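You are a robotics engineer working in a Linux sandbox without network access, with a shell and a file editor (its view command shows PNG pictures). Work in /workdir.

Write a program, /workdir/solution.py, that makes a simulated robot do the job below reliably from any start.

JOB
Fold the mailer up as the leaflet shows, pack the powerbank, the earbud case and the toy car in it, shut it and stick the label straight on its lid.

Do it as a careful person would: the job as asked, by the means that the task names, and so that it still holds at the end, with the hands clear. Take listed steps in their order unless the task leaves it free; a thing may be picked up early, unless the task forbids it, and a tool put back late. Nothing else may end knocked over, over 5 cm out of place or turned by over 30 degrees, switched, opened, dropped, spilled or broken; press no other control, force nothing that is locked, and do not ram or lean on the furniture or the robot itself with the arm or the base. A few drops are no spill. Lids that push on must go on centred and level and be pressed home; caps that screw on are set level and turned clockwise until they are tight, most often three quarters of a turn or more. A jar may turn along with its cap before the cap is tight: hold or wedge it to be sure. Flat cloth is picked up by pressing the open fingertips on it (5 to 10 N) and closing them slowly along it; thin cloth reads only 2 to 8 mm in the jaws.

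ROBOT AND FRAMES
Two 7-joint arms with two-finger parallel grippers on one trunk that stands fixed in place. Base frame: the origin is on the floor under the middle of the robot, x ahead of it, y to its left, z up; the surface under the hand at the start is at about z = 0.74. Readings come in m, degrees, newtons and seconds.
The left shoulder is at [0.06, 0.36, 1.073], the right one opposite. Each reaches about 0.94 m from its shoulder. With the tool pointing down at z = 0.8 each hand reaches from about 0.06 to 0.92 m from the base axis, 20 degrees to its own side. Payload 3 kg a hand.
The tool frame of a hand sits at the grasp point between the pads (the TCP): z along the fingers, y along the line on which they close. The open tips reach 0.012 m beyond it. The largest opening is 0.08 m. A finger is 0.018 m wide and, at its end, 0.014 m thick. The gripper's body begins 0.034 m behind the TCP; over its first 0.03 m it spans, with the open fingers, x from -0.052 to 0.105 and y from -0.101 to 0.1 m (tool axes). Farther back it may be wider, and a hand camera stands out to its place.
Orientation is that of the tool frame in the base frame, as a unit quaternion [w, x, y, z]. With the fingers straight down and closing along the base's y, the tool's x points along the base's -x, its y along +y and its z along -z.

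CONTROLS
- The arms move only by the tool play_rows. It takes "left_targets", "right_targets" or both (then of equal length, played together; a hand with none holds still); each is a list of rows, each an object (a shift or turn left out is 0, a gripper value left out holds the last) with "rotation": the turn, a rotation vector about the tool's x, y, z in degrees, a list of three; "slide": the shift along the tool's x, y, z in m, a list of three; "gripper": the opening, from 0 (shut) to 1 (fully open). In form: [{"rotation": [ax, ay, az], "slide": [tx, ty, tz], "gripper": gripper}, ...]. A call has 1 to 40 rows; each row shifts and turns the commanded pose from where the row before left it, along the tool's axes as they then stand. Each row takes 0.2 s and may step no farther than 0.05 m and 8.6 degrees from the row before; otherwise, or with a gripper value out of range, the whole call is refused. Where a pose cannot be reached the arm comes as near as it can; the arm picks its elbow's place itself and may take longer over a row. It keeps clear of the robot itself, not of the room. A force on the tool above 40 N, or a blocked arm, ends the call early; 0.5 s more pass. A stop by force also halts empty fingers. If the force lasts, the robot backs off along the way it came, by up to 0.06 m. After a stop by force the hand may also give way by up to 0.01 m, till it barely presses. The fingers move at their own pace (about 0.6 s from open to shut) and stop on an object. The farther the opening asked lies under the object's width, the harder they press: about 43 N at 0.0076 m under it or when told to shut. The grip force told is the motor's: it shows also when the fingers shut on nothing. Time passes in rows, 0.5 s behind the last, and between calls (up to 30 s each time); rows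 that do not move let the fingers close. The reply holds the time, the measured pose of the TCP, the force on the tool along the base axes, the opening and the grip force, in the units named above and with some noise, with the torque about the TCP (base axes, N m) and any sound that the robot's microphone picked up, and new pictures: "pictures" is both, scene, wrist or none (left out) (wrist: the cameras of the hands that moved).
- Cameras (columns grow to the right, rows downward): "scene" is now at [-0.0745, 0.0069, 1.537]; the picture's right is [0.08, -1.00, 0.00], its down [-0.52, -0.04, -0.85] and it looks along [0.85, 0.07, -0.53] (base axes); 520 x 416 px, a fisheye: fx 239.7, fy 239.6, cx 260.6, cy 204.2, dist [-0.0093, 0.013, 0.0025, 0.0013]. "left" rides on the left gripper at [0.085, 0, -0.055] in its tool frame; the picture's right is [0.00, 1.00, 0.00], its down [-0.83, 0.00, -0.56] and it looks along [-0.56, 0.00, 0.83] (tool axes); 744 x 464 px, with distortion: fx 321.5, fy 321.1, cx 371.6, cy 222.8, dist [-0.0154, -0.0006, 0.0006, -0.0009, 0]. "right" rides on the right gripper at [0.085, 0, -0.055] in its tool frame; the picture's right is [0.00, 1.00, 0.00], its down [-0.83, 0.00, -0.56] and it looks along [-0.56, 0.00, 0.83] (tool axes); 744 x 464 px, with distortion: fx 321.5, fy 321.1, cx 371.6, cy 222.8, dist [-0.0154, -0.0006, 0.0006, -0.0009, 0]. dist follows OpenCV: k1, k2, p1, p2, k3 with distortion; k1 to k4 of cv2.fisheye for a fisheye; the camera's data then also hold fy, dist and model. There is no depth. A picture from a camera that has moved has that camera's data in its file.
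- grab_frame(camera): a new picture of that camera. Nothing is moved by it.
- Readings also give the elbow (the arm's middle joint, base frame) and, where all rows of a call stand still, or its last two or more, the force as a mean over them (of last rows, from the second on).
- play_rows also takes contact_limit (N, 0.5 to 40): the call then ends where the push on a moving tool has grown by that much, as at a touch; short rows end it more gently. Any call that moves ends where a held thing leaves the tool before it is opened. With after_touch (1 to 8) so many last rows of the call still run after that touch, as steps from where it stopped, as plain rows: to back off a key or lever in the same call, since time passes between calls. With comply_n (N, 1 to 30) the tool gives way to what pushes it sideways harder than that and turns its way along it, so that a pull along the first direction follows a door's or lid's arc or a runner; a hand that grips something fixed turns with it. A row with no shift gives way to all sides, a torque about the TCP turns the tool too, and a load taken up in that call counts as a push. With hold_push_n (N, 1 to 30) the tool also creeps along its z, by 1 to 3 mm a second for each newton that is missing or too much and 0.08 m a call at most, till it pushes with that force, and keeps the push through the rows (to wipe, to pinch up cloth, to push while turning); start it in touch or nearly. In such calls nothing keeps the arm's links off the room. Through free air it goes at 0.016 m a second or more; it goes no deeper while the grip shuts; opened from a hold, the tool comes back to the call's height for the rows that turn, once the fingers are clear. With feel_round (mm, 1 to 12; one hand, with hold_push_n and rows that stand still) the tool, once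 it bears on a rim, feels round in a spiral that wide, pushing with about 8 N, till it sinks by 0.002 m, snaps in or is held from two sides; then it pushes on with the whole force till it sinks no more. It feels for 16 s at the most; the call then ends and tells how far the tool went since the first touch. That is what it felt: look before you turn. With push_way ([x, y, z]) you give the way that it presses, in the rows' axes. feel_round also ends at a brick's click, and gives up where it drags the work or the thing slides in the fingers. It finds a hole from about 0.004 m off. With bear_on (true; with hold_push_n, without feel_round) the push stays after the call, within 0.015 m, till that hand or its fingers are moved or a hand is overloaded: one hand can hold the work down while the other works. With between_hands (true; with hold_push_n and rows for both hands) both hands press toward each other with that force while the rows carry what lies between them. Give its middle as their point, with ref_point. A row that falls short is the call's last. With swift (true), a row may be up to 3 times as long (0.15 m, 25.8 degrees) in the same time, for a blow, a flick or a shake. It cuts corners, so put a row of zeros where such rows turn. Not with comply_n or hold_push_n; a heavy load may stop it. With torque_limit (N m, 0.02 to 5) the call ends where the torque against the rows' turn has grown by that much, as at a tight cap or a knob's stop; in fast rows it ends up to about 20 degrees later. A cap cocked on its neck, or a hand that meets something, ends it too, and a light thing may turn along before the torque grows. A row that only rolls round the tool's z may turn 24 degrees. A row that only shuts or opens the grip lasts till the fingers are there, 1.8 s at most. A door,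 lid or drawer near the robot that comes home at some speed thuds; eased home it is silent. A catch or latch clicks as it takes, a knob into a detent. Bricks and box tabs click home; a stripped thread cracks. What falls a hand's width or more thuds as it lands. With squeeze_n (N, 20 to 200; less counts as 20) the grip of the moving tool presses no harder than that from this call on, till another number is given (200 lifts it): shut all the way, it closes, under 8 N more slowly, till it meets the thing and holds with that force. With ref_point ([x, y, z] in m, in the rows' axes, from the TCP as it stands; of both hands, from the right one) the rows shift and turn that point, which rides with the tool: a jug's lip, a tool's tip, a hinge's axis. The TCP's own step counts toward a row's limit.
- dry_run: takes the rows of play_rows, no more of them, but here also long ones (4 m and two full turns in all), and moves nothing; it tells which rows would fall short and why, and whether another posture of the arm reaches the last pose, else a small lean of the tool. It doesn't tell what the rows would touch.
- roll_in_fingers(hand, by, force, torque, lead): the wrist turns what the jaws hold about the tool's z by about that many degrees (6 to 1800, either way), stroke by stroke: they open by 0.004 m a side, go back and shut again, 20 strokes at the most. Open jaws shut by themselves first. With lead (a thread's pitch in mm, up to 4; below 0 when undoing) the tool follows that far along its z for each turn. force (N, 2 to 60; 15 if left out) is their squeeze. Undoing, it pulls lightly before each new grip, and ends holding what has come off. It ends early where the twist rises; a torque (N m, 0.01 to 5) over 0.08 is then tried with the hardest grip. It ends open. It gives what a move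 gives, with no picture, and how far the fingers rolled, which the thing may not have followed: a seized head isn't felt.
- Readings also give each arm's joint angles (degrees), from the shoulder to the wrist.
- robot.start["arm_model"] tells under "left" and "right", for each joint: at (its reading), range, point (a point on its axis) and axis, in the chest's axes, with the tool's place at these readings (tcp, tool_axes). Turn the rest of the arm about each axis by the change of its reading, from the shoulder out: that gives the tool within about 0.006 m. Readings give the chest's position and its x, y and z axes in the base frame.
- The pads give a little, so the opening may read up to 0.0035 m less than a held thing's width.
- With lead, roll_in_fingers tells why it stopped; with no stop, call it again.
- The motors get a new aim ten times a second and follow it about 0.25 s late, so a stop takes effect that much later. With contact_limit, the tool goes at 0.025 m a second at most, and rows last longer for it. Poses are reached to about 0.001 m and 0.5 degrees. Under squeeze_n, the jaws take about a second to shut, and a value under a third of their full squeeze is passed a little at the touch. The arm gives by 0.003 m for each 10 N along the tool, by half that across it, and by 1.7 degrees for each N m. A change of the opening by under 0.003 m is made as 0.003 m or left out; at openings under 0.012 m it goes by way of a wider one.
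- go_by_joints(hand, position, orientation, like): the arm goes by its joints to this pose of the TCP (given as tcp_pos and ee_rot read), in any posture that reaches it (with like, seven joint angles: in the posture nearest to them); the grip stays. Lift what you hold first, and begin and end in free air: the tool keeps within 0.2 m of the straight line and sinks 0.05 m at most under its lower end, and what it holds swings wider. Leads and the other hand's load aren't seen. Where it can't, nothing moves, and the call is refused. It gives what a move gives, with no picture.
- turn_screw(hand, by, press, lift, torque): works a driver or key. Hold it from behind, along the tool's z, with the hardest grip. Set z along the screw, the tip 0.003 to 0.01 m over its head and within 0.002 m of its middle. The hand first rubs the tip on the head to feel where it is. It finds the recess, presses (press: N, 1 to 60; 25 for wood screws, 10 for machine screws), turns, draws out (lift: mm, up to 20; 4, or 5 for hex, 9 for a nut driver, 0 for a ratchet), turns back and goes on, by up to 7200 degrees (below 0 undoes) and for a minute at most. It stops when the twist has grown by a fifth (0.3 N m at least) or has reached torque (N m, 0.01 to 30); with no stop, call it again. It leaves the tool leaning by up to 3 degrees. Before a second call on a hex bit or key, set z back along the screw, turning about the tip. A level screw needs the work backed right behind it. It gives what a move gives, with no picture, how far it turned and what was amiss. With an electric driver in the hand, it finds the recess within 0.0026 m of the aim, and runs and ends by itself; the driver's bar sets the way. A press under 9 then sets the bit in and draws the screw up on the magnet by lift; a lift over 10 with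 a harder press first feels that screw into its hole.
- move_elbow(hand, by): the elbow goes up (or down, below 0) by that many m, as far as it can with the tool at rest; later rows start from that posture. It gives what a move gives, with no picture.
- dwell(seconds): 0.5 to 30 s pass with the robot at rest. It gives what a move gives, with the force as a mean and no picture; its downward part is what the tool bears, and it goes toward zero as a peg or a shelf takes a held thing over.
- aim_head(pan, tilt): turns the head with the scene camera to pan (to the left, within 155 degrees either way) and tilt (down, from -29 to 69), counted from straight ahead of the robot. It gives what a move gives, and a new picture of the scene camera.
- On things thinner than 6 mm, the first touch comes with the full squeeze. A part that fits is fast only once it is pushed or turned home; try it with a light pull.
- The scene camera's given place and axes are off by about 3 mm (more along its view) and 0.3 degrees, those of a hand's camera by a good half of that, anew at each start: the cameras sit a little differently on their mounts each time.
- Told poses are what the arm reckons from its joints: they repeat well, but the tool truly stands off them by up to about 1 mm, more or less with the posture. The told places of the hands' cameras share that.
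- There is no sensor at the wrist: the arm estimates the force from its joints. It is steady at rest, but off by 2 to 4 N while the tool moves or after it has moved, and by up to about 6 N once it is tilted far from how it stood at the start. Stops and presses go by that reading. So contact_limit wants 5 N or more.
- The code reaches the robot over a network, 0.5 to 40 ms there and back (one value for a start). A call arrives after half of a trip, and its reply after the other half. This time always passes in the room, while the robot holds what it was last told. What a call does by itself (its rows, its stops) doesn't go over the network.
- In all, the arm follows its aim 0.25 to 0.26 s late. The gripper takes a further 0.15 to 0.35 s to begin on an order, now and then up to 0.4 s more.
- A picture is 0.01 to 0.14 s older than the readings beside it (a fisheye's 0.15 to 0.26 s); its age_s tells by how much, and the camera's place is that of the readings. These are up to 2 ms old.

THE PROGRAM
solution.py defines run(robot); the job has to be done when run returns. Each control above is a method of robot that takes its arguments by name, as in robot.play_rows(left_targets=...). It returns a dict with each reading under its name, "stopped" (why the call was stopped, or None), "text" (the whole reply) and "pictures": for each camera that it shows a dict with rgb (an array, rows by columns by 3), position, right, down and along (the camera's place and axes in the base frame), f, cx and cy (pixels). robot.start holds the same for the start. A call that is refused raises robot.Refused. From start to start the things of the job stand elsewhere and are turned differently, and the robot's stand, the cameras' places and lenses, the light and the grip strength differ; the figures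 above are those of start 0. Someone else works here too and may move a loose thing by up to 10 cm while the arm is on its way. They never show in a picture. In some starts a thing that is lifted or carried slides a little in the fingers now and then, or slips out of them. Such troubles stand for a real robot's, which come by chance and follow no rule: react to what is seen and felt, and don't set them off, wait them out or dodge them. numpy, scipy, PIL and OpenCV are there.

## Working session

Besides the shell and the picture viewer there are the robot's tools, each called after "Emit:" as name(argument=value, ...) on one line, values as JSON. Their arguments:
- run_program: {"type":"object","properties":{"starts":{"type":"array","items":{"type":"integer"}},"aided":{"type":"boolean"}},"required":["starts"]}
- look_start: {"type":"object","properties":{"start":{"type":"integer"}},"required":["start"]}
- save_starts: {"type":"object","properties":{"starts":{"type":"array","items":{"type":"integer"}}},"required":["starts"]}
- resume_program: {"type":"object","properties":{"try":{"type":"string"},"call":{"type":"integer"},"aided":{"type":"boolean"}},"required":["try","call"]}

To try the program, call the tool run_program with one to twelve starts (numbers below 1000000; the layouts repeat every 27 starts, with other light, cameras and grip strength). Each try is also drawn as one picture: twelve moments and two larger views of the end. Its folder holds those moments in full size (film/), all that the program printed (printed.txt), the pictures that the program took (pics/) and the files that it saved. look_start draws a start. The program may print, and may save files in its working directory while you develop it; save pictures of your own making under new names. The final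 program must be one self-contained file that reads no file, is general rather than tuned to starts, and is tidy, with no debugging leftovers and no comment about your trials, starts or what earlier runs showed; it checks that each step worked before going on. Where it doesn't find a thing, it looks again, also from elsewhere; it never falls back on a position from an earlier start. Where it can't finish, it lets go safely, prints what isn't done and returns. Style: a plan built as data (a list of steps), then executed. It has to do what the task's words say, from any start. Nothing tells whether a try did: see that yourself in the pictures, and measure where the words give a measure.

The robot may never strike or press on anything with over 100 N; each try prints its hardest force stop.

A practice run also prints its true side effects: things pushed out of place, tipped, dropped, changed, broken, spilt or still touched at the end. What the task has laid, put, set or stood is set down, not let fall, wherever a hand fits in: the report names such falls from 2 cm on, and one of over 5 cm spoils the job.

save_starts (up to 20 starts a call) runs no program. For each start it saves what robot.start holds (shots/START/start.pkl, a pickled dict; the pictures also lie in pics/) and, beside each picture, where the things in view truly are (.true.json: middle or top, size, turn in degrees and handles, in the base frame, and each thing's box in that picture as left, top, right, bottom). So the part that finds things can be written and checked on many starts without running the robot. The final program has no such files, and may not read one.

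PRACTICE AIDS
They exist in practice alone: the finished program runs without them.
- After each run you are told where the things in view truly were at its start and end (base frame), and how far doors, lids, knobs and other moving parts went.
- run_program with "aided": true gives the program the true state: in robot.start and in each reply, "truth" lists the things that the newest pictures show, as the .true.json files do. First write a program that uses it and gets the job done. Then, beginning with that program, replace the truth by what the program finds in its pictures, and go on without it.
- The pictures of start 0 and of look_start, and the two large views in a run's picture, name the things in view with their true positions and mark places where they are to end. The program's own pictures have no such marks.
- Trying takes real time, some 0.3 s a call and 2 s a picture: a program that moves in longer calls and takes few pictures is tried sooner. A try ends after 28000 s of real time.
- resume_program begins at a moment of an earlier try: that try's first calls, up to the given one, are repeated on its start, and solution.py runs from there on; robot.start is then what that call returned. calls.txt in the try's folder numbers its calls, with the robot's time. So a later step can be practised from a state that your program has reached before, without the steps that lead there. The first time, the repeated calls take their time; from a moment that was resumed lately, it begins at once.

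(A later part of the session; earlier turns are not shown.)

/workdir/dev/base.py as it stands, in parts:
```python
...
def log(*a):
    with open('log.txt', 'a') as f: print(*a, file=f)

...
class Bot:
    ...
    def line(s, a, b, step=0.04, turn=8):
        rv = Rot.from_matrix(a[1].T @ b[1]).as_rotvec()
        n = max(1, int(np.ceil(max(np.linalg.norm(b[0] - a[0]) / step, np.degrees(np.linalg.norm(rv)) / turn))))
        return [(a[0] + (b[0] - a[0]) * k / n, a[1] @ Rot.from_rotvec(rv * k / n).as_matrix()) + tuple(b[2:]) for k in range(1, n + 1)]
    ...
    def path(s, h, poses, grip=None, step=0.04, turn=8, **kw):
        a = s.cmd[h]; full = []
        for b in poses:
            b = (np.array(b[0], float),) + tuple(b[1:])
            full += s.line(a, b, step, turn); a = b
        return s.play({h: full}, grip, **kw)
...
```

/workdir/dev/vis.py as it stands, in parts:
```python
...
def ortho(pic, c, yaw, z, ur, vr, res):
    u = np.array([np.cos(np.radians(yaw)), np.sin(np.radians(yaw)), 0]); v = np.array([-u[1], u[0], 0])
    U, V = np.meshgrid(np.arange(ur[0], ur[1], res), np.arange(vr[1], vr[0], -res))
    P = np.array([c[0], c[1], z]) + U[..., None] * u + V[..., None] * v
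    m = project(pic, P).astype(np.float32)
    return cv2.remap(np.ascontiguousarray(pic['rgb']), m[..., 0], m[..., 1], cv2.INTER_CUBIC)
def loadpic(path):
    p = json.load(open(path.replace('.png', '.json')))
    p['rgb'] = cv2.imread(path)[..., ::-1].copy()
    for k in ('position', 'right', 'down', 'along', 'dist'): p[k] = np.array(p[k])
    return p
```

```bash
cd /workdir; ./last 450
```

```text
/workdir/runs/017_start5
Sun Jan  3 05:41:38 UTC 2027
  ! ["stopped in row 5 (left hand): the force on the tool changed by as much as was asked; the commanded pose now lies on the row's line, as far along as th"]
 t=50.7 L [-26.8 169.   14.9] f[-2.4  1.9 14.8] w80.0 R [ -25.7 -148.2   62.4] f[ 0.5  0.7 -0.1] w0.0
60 t=58.7 {'front wall': 57.1} [[0.627, -0.142, 0.742], 2.0, 0]
130 t=65.1 {'front wall': 128.6} [[0.627, -0.142, 0.742], 2.0, 0]
rel t=68.5 {'front wall': 65.1} [[0.627, -0.142, 0.742], 2.0, 0]
 t=83.0 L [-26.8 168.9  14.9] f[ 0.6  0.8 13.8] w80.0 R [-24.6 -26.6  50.1] f[ 0.2 -9.7 10.4] w0.0
145 t=83.0 {'front wall': 140.5, 'left front ear': -6.3, 'right front ear': -6.3} [[0.627, -0.142, 0.741], 2.0, 0]
rel t=85.2 {'front wall': 79.5, 'left front ear': -0.8, 'right front ear': -0.8} [[0.627, -0.142, 0.742], 2.0, 0]
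 t=95.1 L [-26.8 169.   14.9] f[ 1.8  0.5 13. ] w80.0 R [-25.3 -20.6  44.5] f[-10.2 -11.8  23.1] w0.0
160 t=95.1 {'front wall': 148.6, 'left front ear': -25.2, 'right front ear': -25.2} [[0.627, -0.142, 0.741], 2.0, 0]
rel t=97.8 {'front wall': 83.6, 'left front ear': -9.4, 'right front ear': -9.4} [[0.627, -0.142, 0.742], 2.0, 0]
  ! ['stopped in row 10 (right hand): the force on the tool passed its limit at 40 N (the readings are from after the stop); the commanded pose is now the m']
 t=108.8 L [-25.7 169.6  15.3] f[3.6 0.4 1.5] w80.0 R [-23.3 -16.2  40.1] f[ 0.3 -3.5  7.6] w6.3
175 t=108.8 {'front wall': 153.3, 'left front ear': -48.5, 'right front ear': -48.5} [[0.63, -0.139, 0.741], 2.0, 0]
rel t=111.6 {'front wall': 88.7, 'left front ear': -22.6, 'right front ear': -22.6} [[0.63, -0.139, 0.742], 2.0, 0]
```

```bash
cd /workdir; for g in egl osmesa; do MUJOCO_GL=$g timeout 60 python3 -c "
import mujoco,time
m=mujoco.MjModel.from_xml_string('<mujoco><worldbody><light pos=\"0 0 1\"/><geom size=\".1\"/></worldbody></mujoco>');d=mujoco.MjData(m);mujoco.mj_forward(m,d)
r=mujoco.Renderer(m,300,400);t=time.time();r.update_scene(d);print('$g',r.render().mean(),time.time()-t)" 2>&1 | tail -1; done
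```

```text
AttributeError: 'NoneType' object has no attribute 'eglQueryString'
AttributeError: 'NoneType' object has no attribute 'glGetError'
```

```bash
cd /workdir && ls && cat dev/base.py && cat dev/vis.py && cat last
```

```text
dev
last
pics
runs
shots
solution.py
start0
v
import numpy as np
import cv2
np.set_printoptions(suppress=True, linewidth=200)
import pickle
from scipy.spatial.transform import Rotation as Rot

def log(*a):
    with open('log.txt', 'a') as f: print(*a, file=f)

def unit(v):
    v = np.asarray(v, float)
    return v / np.linalg.norm(v)

def quat_to_mat(q):
    return Rot.from_quat([q[1], q[2], q[3], q[0]]).as_matrix()

def mat_to_quat(R):
    x, y, z, w = Rot.from_matrix(R).as_quat()
    return [float(w), float(x), float(y), float(z)]

def rot(axis, deg):
    return Rot.from_rotvec(unit(axis) * np.radians(deg)).as_matrix()

def sind(a): return np.sin(np.radians(a))
def cosd(a): return np.cos(np.radians(a))
X, Y, Z = np.eye(3)
DOWN = np.diag([-1.0, 1.0, -1.0])
L, R_ = 'left', 'right'

def extra(r):
    skip = ('stops so far', 'clock', 'left_tcp', 'left_ee', 'left_ft', 'left_w', 'left_g', 'left_j', 'left_el', 'left joints', 'right_tcp', 'right_ee', 'right_ft', 'right_w', 'right_g', 'right_j', 'right_el', 'right joints', 'chest', 'head pan', 'left_mean', 'right_mean', 'left_still', 'right_still')
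    return [l[:150] for l in r['text'].split('\n') if not l.startswith(skip)]

class Bot:
    def __init__(s, robot):
        s.r = robot
        s.last = robot.start
        if 'left_tcp_pos' not in s.last: s.last = robot.dwell(seconds=0.5)
        s.cmd = {h: s.pose(h) for h in ('left', 'right')}
        s.F = None
    def pose(s, h):
        return np.array(s.last[h + '_tcp_pos'], float), quat_to_mat(s.last[h + '_ee_rot'])
    def rows(s, start, poses, grip=None):
        out = []
        p, R = start
        for pz in poses:
            q, S = pz[:2]
            row = {'slide': (R.T @ (q - p)).tolist(), 'rotation': Rot.from_matrix(R.T @ S).as_rotvec(degrees=True).tolist()}
            if grip is not None: row['gripper'] = grip
            if len(pz) > 2 and pz[2] is not None: row['gripper'] = float(np.clip(pz[2], 0, 1))
            out.append(row)
            p, R = q, S
        return out
    def line(s, a, b, step=0.04, turn=8):
        rv = Rot.from_matrix(a[1].T @ b[1]).as_rotvec()
        n = max(1, int(np.ceil(max(np.linalg.norm(b[0] - a[0]) / step, np.degrees(np.linalg.norm(rv)) / turn))))
        return [(a[0] + (b[0] - a[0]) * k / n, a[1] @ Rot.from_rotvec(rv * k / n).as_matrix()) + tuple(b[2:]) for k in range(1, n + 1)]
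    def play(s, paths, grip=None, **kw):
        n = len(next(iter(paths.values())))
        for i in range(0, n, 40):
            args = {h + '_targets': s.rows(s.cmd[h], P[i:i + 40], grip) for h, P in paths.items()}
            s.last = s.r.play_rows(**args, **kw)
            e = extra(s.last)
            if e: log('  !', e)
            bad = s.last['stopped'] or any('short' in l or 'reach' in l for l in e) or 'hold_push_n' in kw
            for h, P in paths.items():
                s.cmd[h] = s.pose(h) if bad else P[i:i + 40][-1][:2]
            if bad and 'hold_push_n' not in kw: break
        return s.last
    def move(s, h, p, R=None, grip=None, step=0.04, turn=8, **kw):
        a = s.cmd[h]
        b = (np.array(p, float), a[1] if R is None else R)
        return s.play({h: s.line(a, b, step, turn)}, grip, **kw)
    def path(s, h, poses, grip=None, step=0.04, turn=8, **kw):
        a = s.cmd[h]; full = []
        for b in poses:
            b = (np.array(b[0], float),) + tuple(b[1:])
            full += s.line(a, b, step, turn); a = b
        return s.play({h: full}, grip, **kw)
    def grip(s, h, g, **kw):
        return s.play({h: [s.cmd[h]]}, g, **kw)
    def joints(s, h, p, R, like=None):
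        s.last = s.r.go_by_joints(hand=h, position=[float(x) for x in p], orientation=mat_to_quat(R), **({'like': like} if like else {}))
        e = extra(s.last)
        if e: log('  !', e)
        s.cmd[h] = (np.array(p), R)
    def press(s, h, n=12, **kw):
        s.play({h: [s.cmd[h]] * 4}, hold_push_n=n, bear_on=True, **kw)
    def st(s, tag=''):
        log(tag, 't=%.1f' % s.last['clock'], *['%s %s f%s w%.1f' % (h[0].upper(), s.F.loc(s.last[h + '_tcp_pos']), (s.F.R.T @ s.last[h + '_ft_force']).round(1), s.last[h + '_width'] * 1000) for h in (L, R_)])
    def truth(s, cam='scene', tag=''):
        r = s.r.grab_frame(camera=cam)
        T = {t['name']: t for t in r['truth']}
        log(tag, 't=%.1f' % s.last['clock'], {n[7:]: t['now'] for n, t in sorted(T.items()) if abs(t.get('now', 0)) > 0.5}, [T['mailer'][k] for k in ('centre', 'yaw', 'tilt')] if 'mailer' in T else '')
        return T

class Fr:
    def __init__(s, c, yaw, z=0.74):
        s.o = np.array([c[0], c[1], z]); s.R = rot(Z, yaw)
    def p(s, u, v, w): return s.o + s.R @ np.array([u, v, w]) / 1000
    def loc(s, p): return (s.R.T @ (np.array(p) - s.o) * 1000).round(1)
    def tool(s, z, x):
        z = unit(z); x = np.array(x, float); x = unit(x - z * (x @ z))
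        return s.R @ np.stack([x, np.cross(z, x), z], 1)
import numpy as np, cv2, pickle, json
def project(pic, P):
    P = np.asarray(P, float)
    d = P - pic['position']
    x, y, z = d @ np.asarray(pic['right']), d @ np.asarray(pic['down']), d @ np.asarray(pic['along'])
    k = pic['dist']
    if pic['model'] == 'fisheye':
        r = np.hypot(x, y) + 1e-12
        t = np.arctan2(r, z); t2 = t * t
        s = t * (1 + t2 * (k[0] + t2 * (k[1] + t2 * (k[2] + t2 * k[3])))) / r
        a, b = x * s, y * s
    else:
        z = np.maximum(z, 1e-4)
        x, y = x / z, y / z
        r2 = np.minimum(x * x + y * y, 4)
        s = 1 + r2 * (k[0] + r2 * (k[1] + r2 * k[4]))
        a = x * s + 2 * k[2] * x * y + k[3] * (r2 + 2 * x * x)
        b = y * s + k[2] * (r2 + 2 * y * y) + 2 * k[3] * x * y
    return np.stack([pic['f'] * a + pic['cx'], pic['fy'] * b + pic['cy']], -1)
def ortho(pic, c, yaw, z, ur, vr, res):
    u = np.array([np.cos(np.radians(yaw)), np.sin(np.radians(yaw)), 0]); v = np.array([-u[1], u[0], 0])
    U, V = np.meshgrid(np.arange(ur[0], ur[1], res), np.arange(vr[1], vr[0], -res))
    P = np.array([c[0], c[1], z]) + U[..., None] * u + V[..., None] * v
    m = project(pic, P).astype(np.float32)
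    return cv2.remap(np.ascontiguousarray(pic['rgb']), m[..., 0], m[..., 1], cv2.INTER_CUBIC)
def loadpic(path):
    p = json.load(open(path.replace('.png', '.json')))
    p['rgb'] = cv2.imread(path)[..., ::-1].copy()
    for k in ('position', 'right', 'down', 'along', 'dist'): p[k] = np.array(p[k])
    return p
#!/bin/bash
d=$(ls -d /workdir/runs/* | tail -1); echo $d; date; cat $d/log.txt $d/printed.txt 2>/dev/null| cut -c1-${1:-300}
```

```bash
cd /workdir && cat dev/e4.py && ls runs v shots/0 shots/0/pics start0/pics
```

```text
def run(robot):
    b = Bot(robot)
    F = b.F = Fr([0.627, -0.141], 2)
    u = -25
    R = F.tool([0, sind(40), -cosd(40)], [0, -1, 0])
    off = R @ np.array([-9, 0, 12]) / 1000
    P = lambda v, w: F.p(u, v, w) - off
    arc = lambda a, r: (P(-59 - r * cosd(a) - 1.4 * sind(a), r * sind(a) + 1.4 - 1.4 * cosd(a)), R)
    R = F.tool([0, 0, -1], [-1, 0, 0])
    off = R @ np.array([0, 13, 12]) / 1000
    b.move(L, F.p(u, 45, 40)); b.move(L, F.p(u, 170, 40)); b.move(L, F.p(u, 170, 19), step=0.01)
    b.move(L, F.p(u, 170, 10), step=0.001, contact_limit=6)
    b.press(L, 14); b.st()
    b.path(R_, [(P(-130, 14), R)], step=0.01)
    b.path(R_, [(P(-116, 14), R)] + [arc(a, 57) for a in range(18, 60, 4)], step=0.002)
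    if b.truth('right', 60)['mailer front wall']['now'] < 30: return
    b.path(R_, [arc(a, 54) for a in range(60, 131, 5)], step=0.004)
    b.truth('right', 130)
    b.path(R_, [arc(a, 54) for a in range(130, 60, -8)] + [(P(-120, 80), R)], step=0.01)
    b.truth('right', 'rel')
    R = F.tool([0, 0, -1], [0, -1, 0])
    off = R @ np.array([-9, 0, 12]) / 1000
    b.move(R_, P(-120, 80), R)
    b.move(R_, P(-110, 50), R)
    a0 = 65
    for A in (145, 160, 175):
        b.path(R_, [arc(a, 54) for a in list(np.arange(a0, A, 4)) + [A]], step=0.003); b.st()
        b.truth('right', A)
        b.path(R_, [arc(a, 54) for a in np.arange(A - 20, 70, -8)], step=0.01)
        a0 = b.truth('right', 'rel')['mailer front wall']['now'] - 5
runs:
003_start0
004_start2
005_start2
006_start2
007_start2
008_start2
009_start2
010_start2
011_start2
012_start2
013_start2
014_start5
015_start5
016_start5
017_start5

shots/0:
pics
start.pkl

shots/0/pics:
000_left.json
000_left.png
000_left.true.json
000_right.json
000_right.png
000_right.true.json
000_scene.json
000_scene.png
000_scene.true.json

start0/pics:
000_left.json
000_left.png
000_right.json
000_right.png
000_scene.json
000_scene.png

v:
a.png
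all0.png
b.png
```

View /workdir/start0/pics/000_scene.png

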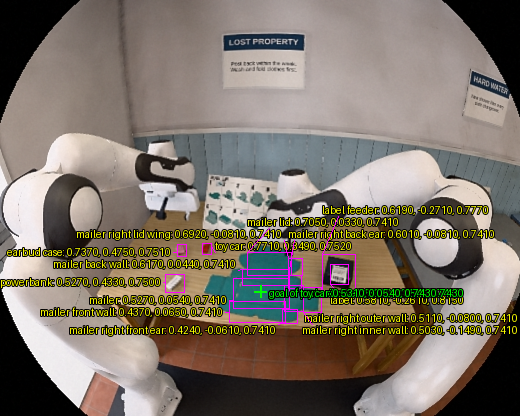

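View /workdir/start0/pics/000_right.png

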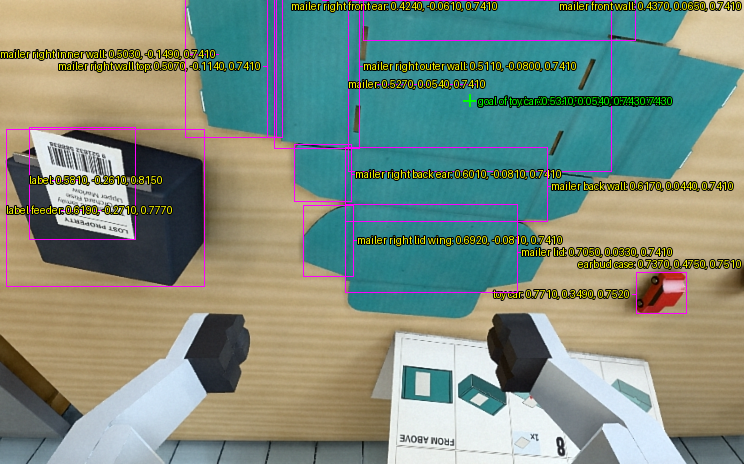

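```bash
cd /workdir && ls runs/003_start0 runs/003_start0/pics pics; cat shots/0/pics/000_scene.true.json | head -c 6000
```

```text
pics:

runs/003_start0:
calls.txt
feeder.pkl
film
film.png
leaf1.pkl
leaf2.pkl
pics
printed.txt
solution.py
top1.pkl
top2.pkl

runs/003_start0/pics:
000_left.json
000_left.png
000_right.json
000_right.png
000_scene.json
000_scene.png
003_left.json
003_left.png
006_left.json
006_left.png
008_left.json
008_left.png
010_left.json
010_left.png
013_right.json
013_right.png
{"time_s": 0.0, "things": [{"name": "mailer", "centre": [0.527, 0.054, 0.741], "size": [0.206, 0.118, 0.003], "yaw": -97.0, "tilt": 0, "foot_top_z": [0.74, 0.743], "box": [233, 278, 289, 308]}, {"name": "powerbank", "centre": [0.527, 0.433, 0.75], "size": [0.078, 0.036, 0.021], "yaw": -22.0, "tilt": 0, "foot_top_z": [0.74, 0.761], "box": [165, 274, 184, 292]}, {"name": "mailer inside", "top": [0.531, 0.054, 0.743], "size": [0.162, 0.091], "yaw": -97.0}, {"name": "earbud case", "centre": [0.737, 0.475, 0.751], "size": [0.058, 0.044, 0.023], "yaw": -149.0, "tilt": 0, "foot_top_z": [0.74, 0.763], "box": [177, 244, 186, 256]}, {"name": "toy car", "centre": [0.771, 0.349, 0.752], "size": [0.07, 0.03, 0.024], "yaw": 1.0, "tilt": 0, "foot_top_z": [0.74, 0.763], "box": [202, 243, 211, 254]}, {"name": "label", "centre": [0.581, -0.261, 0.815], "size": [0.062, 0.086, 0.0], "yaw": -106.0, "tilt": 0, "foot_top_z": [0.814, 0.816], "box": [330, 264, 348, 284]}, {"name": "mailer right outer wall", "centre": [0.511, -0.08, 0.741], "moves": "turns", "axis": [-0.99, 0.12, 0.0], "pivot": [0.515, -0.048, 0.741], "now": -0.0, "shut_open": [90.0, 0.0], "box": [284, 285, 303, 311]}, {"name": "mailer right back ear", "centre": [0.601, -0.081, 0.741], "handles": [[0.594, -0.102, 0.741]], "moves": "turns",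 "axis": [-0.99, 0.12, 0.0], "pivot": [0.606, -0.056, 0.741], "now": 0.0, "shut_open": [90.0, 0.0], "box": [288, 275, 301, 288]}, {"name": "mailer right wall top", "centre": [0.507, -0.114, 0.741], "moves": "turns", "axis": [-0.99, 0.12, 0.0], "pivot": [0.508, -0.111, 0.741], "now": 0.0, "shut_open": [90.0, 0.0]}, {"name": "mailer back wall", "centre": [0.617, 0.044, 0.741], "moves": "turns", "axis": [-0.12, -0.99, 0.0], "pivot": [0.585, 0.047, 0.741], "now": -0.0, "shut_open": [90.0, 0.0], "box": [242, 269, 289, 285]}, {"name": "mailer right inner wall", "centre": [0.503, -0.149, 0.741], "handles": [[0.5, -0.172, 0.741]], "moves": "turns", "axis": [-0.99, 0.12, 0.0], "pivot": [0.507, -0.118, 0.741], "now": 0.0, "shut_open": [90.0, 0.0], "box": [303, 287, 321, 312]}, {"name": "mailer right front ear", "centre": [0.424, -0.061, 0.741], "handles": [[0.425, -0.082, 0.741]], "moves": "turns", "axis": [-0.99, 0.12, 0.0], "pivot": [0.425, -0.034, 0.741], "now": -0.0, "shut_open": [90.0, 0.0], "box": [282, 309, 297, 323]}, {"name": "mailer front wall", "centre": [0.437, 0.065, 0.741], "moves": "turns", "axis": [0.12, 0.99, 0.0], "pivot": [0.468, 0.061, 0.741], "now": 0.0, "shut_open": [90.0, 0.0], "box": [229, 301, 285, 322]}, {"name": "mailer right lid wing", "centre": [0.692, -0.081, 0.741], "handles": [[0.702, -0.105, 0.741]], "moves": "turns", "axis": [-0.99, 0.12, 0.0], "pivot": [0.693, -0.058, 0.741], "now": 0.0, "shut_open": [90.0, 0.0], "box": [288, 258, 302, 275]}, {"name": "mailer lid", "centre": [0.705, 0.033, 0.741], "moves": "turns", "axis": [-0.12, -0.99, 0.0], "pivot": [0.648, 0.04, 0.741], "now": -0.0, "shut_open": [90.0, 0.0], "box": [247, 252, 291, 275]}, {"name": "label feeder", "centre": [0.619, -0.271, 0.777], "size": [0.12, 0.118, 0.075], "yaw": -106.0, "tilt":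 0, "foot_top_z": [0.74, 0.815], "box": [322, 254, 355, 292]}]}
```

View /workdir/runs/003_start0/pics/008_left.png

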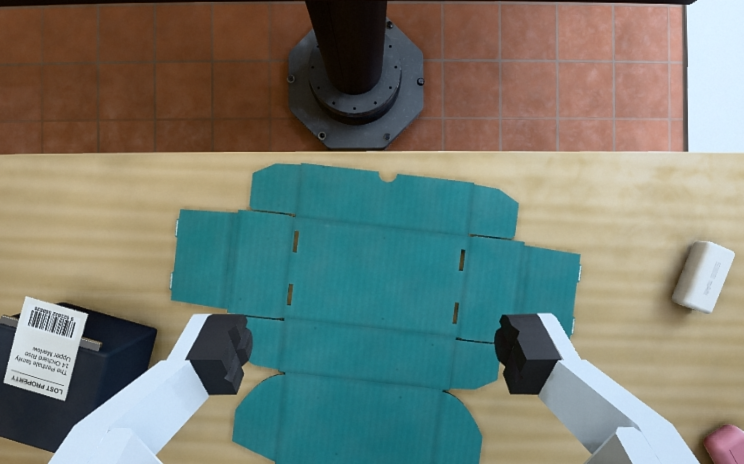

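View /workdir/runs/003_start0/pics/003_left.png

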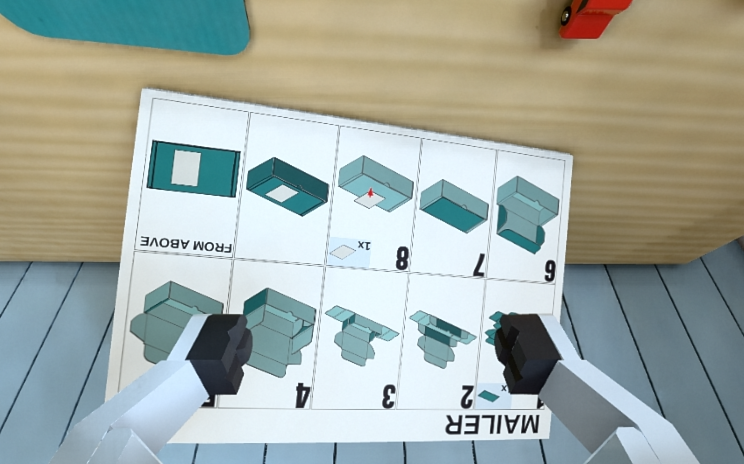

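```bash
cd /workdir && cat > dev/lay.py <<'E'
import sys; sys.path.insert(0,'dev')
from vis import *
ims=[]
for s in range(27):
    p=loadpic(f'shots/{s}/pics/000_scene.png')
    im=ortho(p,[0,0],-90,0.74,(-0.85,0.75),(0.15,1.25),0.005)[...,::-1].copy()
    cv2.putText(im,str(s),(4,16),0,0.6,(0,0,255),2)
    for x in (0.3,0.5,0.7,0.9): cv2.line(im,(165,int((1.25-x)/0.005)),(175,int((1.25-x)/0.005)),(255,255,255),1)
    ims.append(im)
ims+= [ims[0]*0]*3
cv2.imwrite('v/a.png',np.vstack([np.hstack(ims[i:i+5]) for i in range(0,30,5)]))
E
python3 dev/lay.py
```

```text
(no output)
```

View /workdir/v/a.png

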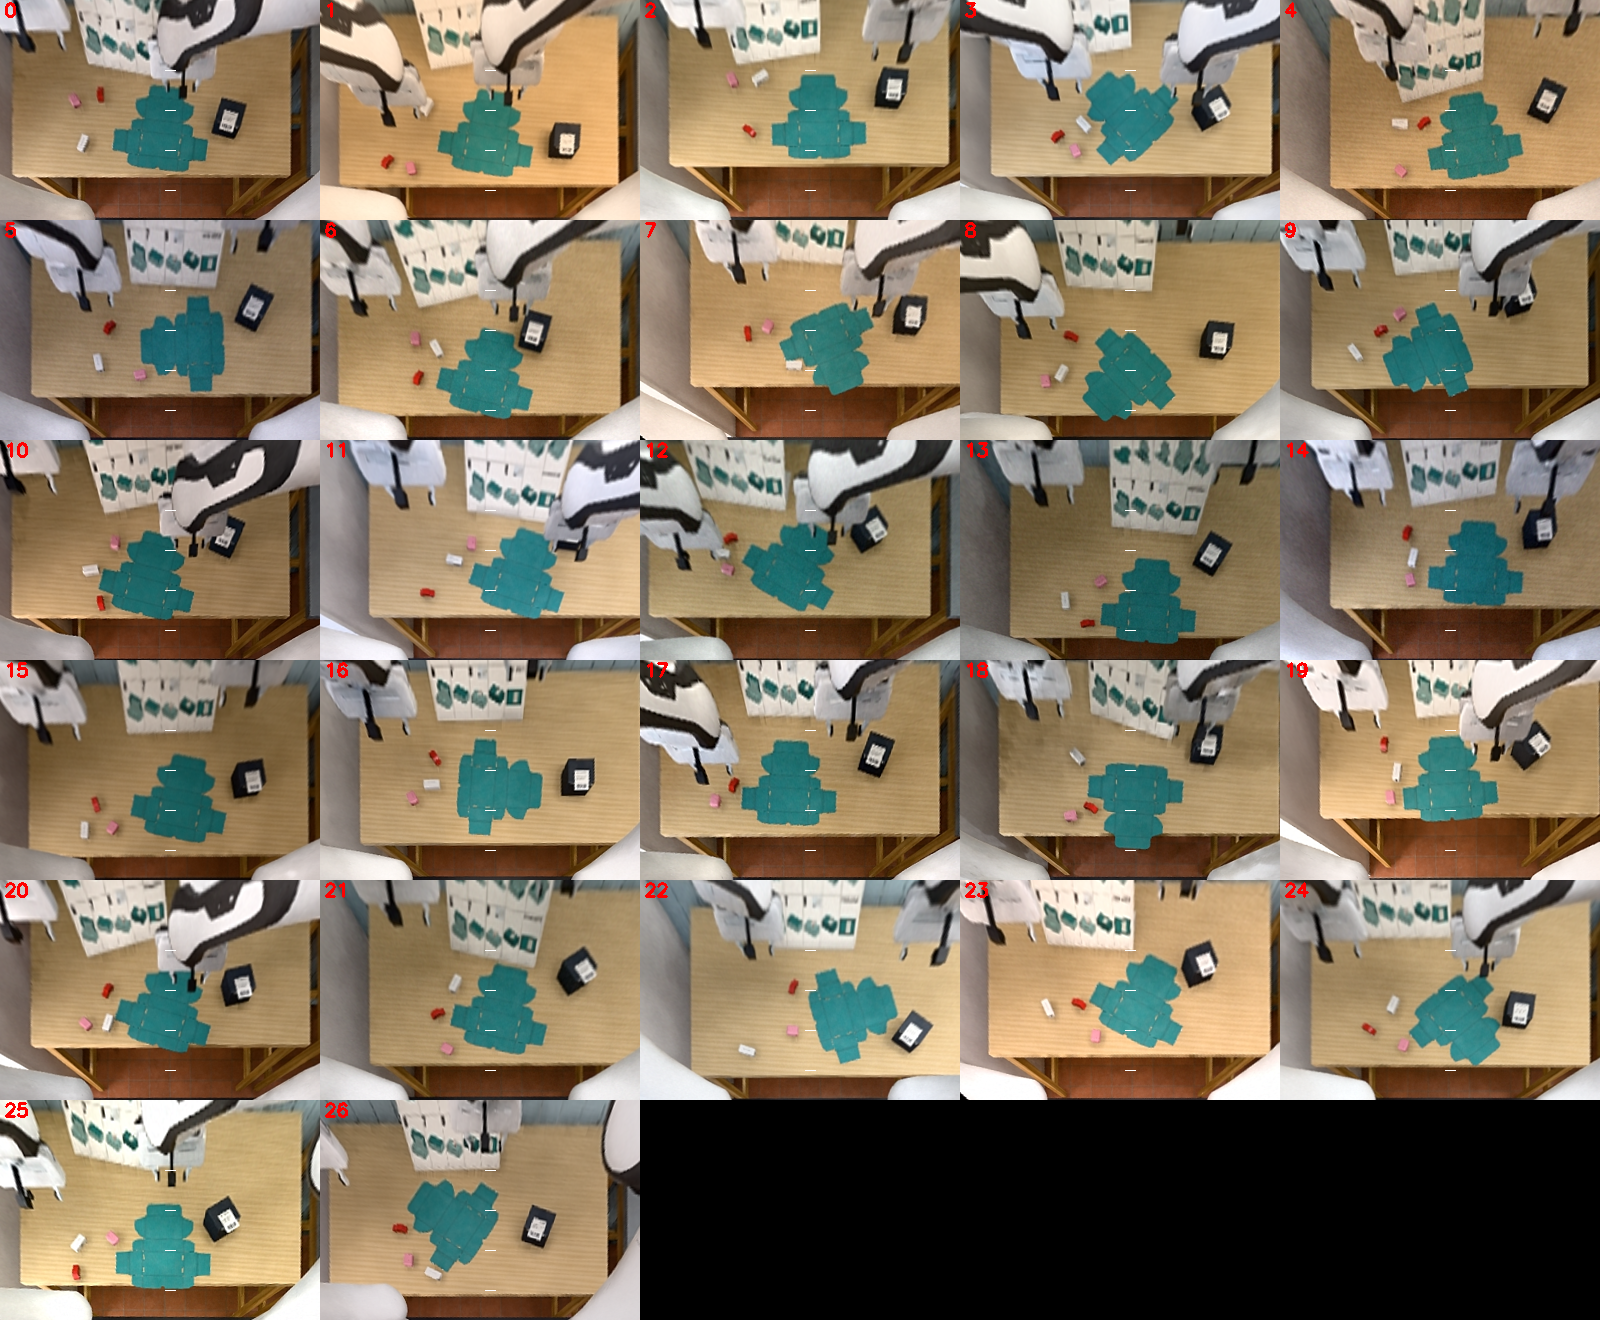

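```bash
cd /workdir && python3 - <<'E'
import pickle,numpy as np
s=pickle.load(open('shots/0/start.pkl','rb'))
for k,v in s.items():
    if k not in('pictures','truth'): print(k, str(v)[:2500])
E
cat runs/014_start5/solution.py | tail -50; cat runs/014_start5/log.txt | cut -c1-250
```

```text
stopped None
text clock: 0.0
left_tcp_pos: [0.5849, 0.3757, 1.0669]
left_ee_rot: [0.0, 0.0, 1.0, 0.0]
left_ft_force: [0.0, 0.0, 0.0]
left_ft_torque: [0.0, 0.0, 0.0]
left_width: 0.0799
left_grip_force: 0.1
left_joint angles: [-1.5, -3.5, -0.2, 123.4, 0.0, 60.1, -1.7]
left_elbow: [0.1232, 0.3618, 1.393]
right_tcp_pos: [0.5462, -0.0337, 0.9857]
right_ee_rot: [0.0, 0.0, 1.0, 0.0]
right_ft_force: [0.0, 0.0, 0.0]
right_ft_torque: [0.0, 0.0, 0.0]
right_width: 0.0799
right_grip_force: 0.0
right_joint angles: [28.7, 11.8, 5.3, 116.5, -1.4, 51.8, 34.9]
right_elbow: [0.1829, -0.2841, 1.366]
chest position: [-0.0001, 0.0, 1.0728]
chest axes: [[1.0, 0.0, 0.0], [0.0, 1.0, 0.0], [0.0, 0.0, 1.0]]
head pan, tilt: [4.5, 31.7]
clock 0.0
left_tcp_pos [0.5849, 0.3757, 1.0669]
left_ee_rot [0.0, 0.0, 1.0, 0.0]
left_ft_force [0.0, 0.0, 0.0]
left_ft_torque [0.0, 0.0, 0.0]
left_width 0.0799
left_grip_force 0.1
left_joint angles [-1.5, -3.5, -0.2, 123.4, 0.0, 60.1, -1.7]
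left_elbow [0.1232, 0.3618, 1.393]
right_tcp_pos [0.5462, -0.0337, 0.9857]
right_ee_rot [0.0, 0.0, 1.0, 0.0]
right_ft_force [0.0, 0.0, 0.0]
right_ft_torque [0.0, 0.0, 0.0]
right_width 0.0799
right_grip_force 0.0
right_joint angles [28.7, 11.8, 5.3, 116.5, -1.4, 51.8, 34.9]
right_elbow [0.1829, -0.2841, 1.366]
chest position [-0.0001, 0.0, 1.0728]
chest axes [[1.0, 0.0, 0.0], [0.0, 1.0, 0.0], [0.0, 0.0, 1.0]]
head pan, tilt [4.5, 31.7]
arm_model {'left': {'at': [-1.53, -3.53, -0.17, 123.39, -0.02, 60.14, -1.67], 'range': [[-164.0, 164.0], [-99.0, 99.0], [-164.0, 164.0], [6.0, 174.0], [-164.0, 164.0], [-33.0, 179.0], [-209.0, 119.0]], 'point': [[0.06, 0.36, 0.0], [0.06, 0.36, 0.0], [0.0406, 0.3595, 0.3154], [0.1229, 0.3619, 0.3205], [0.4968, 0.3731, 0.2008], [0.4968, 0.3731, 0.2008], [0.5848, 0.3757, 0.0938]], 'axis': [[0.0, 0.0, -1.0], [-0.0268, 0.9996, 0.0], [0.0615, 0.0016, -0.9981], [-0.0298, 0.9996, -0.0002], [-0.8669, -0.0257, 0.4979], [-0.0296, 0.9996, 0.0001], [0.0001, -0.0001, 1.0]], 'slides': [False, False, False, False, False, False, False], 'tcp': [0.5848, 0.3757, -0.0062], 'tool_axes': [[-1.0, -0.0005, 0.0001], [-0.0005, 1.0, 0.0001], [-0.0001, 0.0001, -1.0]]}, 'right': {'at': [28.74, 11.76, 5.34, 116.54, -1.39, 51.79, 34.88], 'range': [[-164.0, 164.0], [-99.0, 99.0], [-164.0, 164.0], [6.0, 174.0], [-164.0, 164.0], [-33.0, 179.0], [-209.0, 119.0]], 'point': [[0.06, -0.36, 0.0], [0.06, -0.36, 0.0], [0.1165, -0.329, 0.3094], [0.1833, -0.2836, 0.2926], [0.4739, -0.0839, 0.1197], [0.4739, -0.0839, 0.1197], [0.5461, -0.0337, 0.0127]], 'axis': [[0.0, 0.0, 1.0], [-0.4808, 0.8768, 0.0], [0.1787, 0.098, 0.979], [-0.5587, 0.8292, 0.019], [0.6447, 0.4486, -0.619], [-0.5712, 0.8208, -0.0001], [-0.0004, -0.0004, -1.0]], 'slides': [False, False, False, False, False, False,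 False], 'tcp': [0.5461, -0.0337, -0.0873], 'tool_axes': [[-1.0, 0.0008, 0.0004], [0.0008, 1.0, -0.0004], [-0.0004, -0.0004, -1.0]]}}
        s.cmd[h] = (np.array(p), R)
    def press(s, h, n=12, **kw):
        s.play({h: [s.cmd[h]] * 4}, hold_push_n=n, bear_on=True, **kw)
    def st(s, tag=''):
        log(tag, 't=%.1f' % s.last['clock'], *['%s %s f%s w%.1f' % (h[0].upper(), s.F.loc(s.last[h + '_tcp_pos']), (s.F.R.T @ s.last[h + '_ft_force']).round(1), s.last[h + '_width'] * 1000) for h in (L, R_)])
    def truth(s, cam='scene', tag=''):
        r = s.r.grab_frame(camera=cam)
        T = {t['name']: t for t in r['truth']}
        log(tag, 't=%.1f' % s.last['clock'], {n[7:]: t['now'] for n, t in sorted(T.items()) if abs(t.get('now', 0)) > 0.5}, [T['mailer'][k] for k in ('centre', 'yaw', 'tilt')] if 'mailer' in T else '')
        return T

class Fr:
    def __init__(s, c, yaw, z=0.74):
        s.o = np.array([c[0], c[1], z]); s.R = rot(Z, yaw)
    def p(s, u, v, w): return s.o + s.R @ np.array([u, v, w]) / 1000
    def loc(s, p): return (s.R.T @ (np.array(p) - s.o) * 1000).round(1)
    def tool(s, z, x):
        z = unit(z); x = np.array(x, float); x = unit(x - z * (x @ z))
        return s.R @ np.stack([x, np.cross(z, x), z], 1)
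def run(robot):
    b = Bot(robot)
    T = {t['name']: t for t in robot.start['truth']}
    F = b.F = Fr(T['mailer']['centre'], T['mailer']['yaw'])
    u = -25
    b.move(R_, F.p(u, -160, 150), F.tool([0, 0, -1], [0, -1, 0]), grip=0)
    b.move(L, F.p(u, 45, 120), F.tool([0, 0, -1], [0, 1, 0]))
    b.move(L, F.p(u, 45, 19))
    r = b.move(L, F.p(u, 45, 10), step=0.001, contact_limit=6)
    b.press(L, 14); b.st()
    def attempt(name, z, x, pt, g, over=5, down=-0.2):
        log('---', name)
        T = b.truth('right')
        F = b.F = Fr(T['mailer']['centre'], T['mailer']['yaw'])
        R = F.tool(z, x)
        off = R @ np.array(pt) / 1000
        P = lambda v, w: F.p(u, v, w) - off
        b.move(R_, P(-135, 40), R, grip=g)
        b.move(R_, P(-125, 4))
        b.move(R_, P(-125, down), step=0.001); b.st()
        b.move(R_, P(-122 + over, down), step=0.0007); b.st()
        r = 63 - over
        for a in (4, 8, 12, 16, 20, 30, 45):
            b.path(R_, [(P(-59 - r * cosd(a), r * sind(a)), R)], step=0.001); b.st(a)
            T = b.truth('right')
            if a > 4 and T['mailer front wall']['now'] < 2: break
        b.path(R_, [(P(-135, 30), R), (P(-135, 50), R)])
        return b.truth('right')['mailer front wall']['now'] > 4
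    if attempt('x vertical', [0, 0, -1], [0, -1, 0], [-9, 0, 12], 0): return
    if attempt('y outer', [0, 0, -1], [-1, 0, 0], [0, 13, 12], 0): return
    if attempt('x toward', [0, -0.1, -1], [0, -1, 0], [-9, 0, 12], 0): return
  ! ["stopped in row 9 (left hand): the force on the tool changed by as much as was asked; the commanded pose now lies on the row's line, as far along as th"]
 t=10.5 L [-24.2  44.4  14.9] f[-2.5  2.6 15.1] w80.0 R [ -25.2 -159.2  149.7] f[ 0.3 -0.8 -1. ] w0.0
--- x vertical
 t=10.5 {} [[0.626, -0.145, 0.741], 2.0, 0]
 t=14.1 L [-24.   45.4  15. ] f[-1.7  1.6 13.2] w80.0 R [ -25.2 -132.9   12.6] f[-0.7 -0.2  2.1] w0.0
 t=17.0 L [-23.1  46.6  15. ] f[ 0.3  2.2 13.5] w80.0 R [ -25.4 -128.4   12.6] f[ 1.1 -8.3  3. ] w0.0
4 t=18.5 L [-23.1  46.7  14.9] f[-0.   2.6 13.7] w80.0 R [ -25.3 -128.5   14.4] f[ 1.9 -9.2 -1.5] w0.0
 t=18.5 {'front wall': 1.6} [[0.627, -0.143, 0.741], 2.0, 0]
8 t=20.1 L [-23.1  46.7  15. ] f[ 0.3  1.1 12.9] w80.0 R [ -25.4 -124.4   19.4] f[ 0.3  0.5 -0.9] w0.0
 t=20.1 {'front wall': 0.9} [[0.627, -0.143, 0.741], 2.0, 0]
 t=21.1 {'front wall': 0.9} [[0.627, -0.143, 0.741], 2.0, 0]
--- y outer
 t=21.1 {'front wall': 0.9} [[0.627, -0.143, 0.741], 2.0, 0]
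 t=26.4 L [-24.1  44.7  15. ] f[ 0.4  2.2 13.7] w80.0 R [ -25.8 -136.8   12.3] f[1.  0.8 0.9] w0.0
 t=29.4 L [-24.1  44.7  15. ] f[ 0.4  2.3 13.5] w80.0 R [ -25.6 -134.5   12.7] f[  0.2 -13.    2.8] w0.0
4 t=30.9 L [-23.7  44.8  14.9] f[-0.9  5.2 15.2] w80.0 R [ -25.2 -132.2   15.4] f[ 3.  -9.2 -0.9] w0.0
 t=30.9 {'front wall': 3.3} [[0.627, -0.141, 0.741], 2.0, 0]
8 t=32.5 L [-23.7  44.8  15. ] f[-0.3  4.5 13.5] w80.0 R [ -25.1 -131.    18.8] f[ 1.9 -7.3 -1.6] w0.0
 t=32.5 {'front wall': 6.3} [[0.627, -0.141, 0.742], 2.0, 0]
12 t=34.0 L [-23.6  44.9  15.1] f[-0.5  4.8 13.8] w80.0 R [ -25.2 -130.8   22.2] f[ 1.  -7.5 -3.4] w0.0
 t=34.0 {'back wall': 0.6, 'front wall': 8.2} [[0.627, -0.141, 0.742], 2.0, 1]
16 t=35.6 L [-23.6  44.9  15.3] f[-0.9  5.  14.5] w80.0 R [ -25.5 -130.1   26.8] f[ 1.8 -7.1 -3. ] w0.0
 t=35.6 {'back wall': 1.1, 'front wall': 10.7} [[0.627, -0.141, 0.743], 2.0, 1]
20 t=37.2 L [-23.6  44.9  15.5] f[-1.2  5.3 14.7] w80.0 R [ -25.2 -129.2   30.9] f[ 3.2 -7.9 -2.5] w0.0
 t=37.2 {'back wall': 1.8, 'front wall': 12.8} [[0.627, -0.141, 0.743], 2.0, 2]
30 t=39.9 L [-23.6  45.   15.5] f[-0.1  4.5 12.7] w80.0 R [ -25.6 -125.7   39.8] f[  0.9 -11.7  -0.6] w0.0
 t=39.9 {'back wall': 1.6, 'front wall': 21.7} [[0.627, -0.141, 0.743], 2.0, 2]
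45 t=43.7 L [-23.6  44.9  14.9] f[ 0.2  4.  12.6] w80.0 R [ -25.5 -114.7   54.6] f[ 0.6 -8.5  0. ] w0.0
 t=43.7 {'front wall': 43.5} [[0.627, -0.141, 0.741], 2.0, 0]
 t=44.6 {'front wall': 17.1} [[0.627, -0.141, 0.741], 2.0, 0]
```

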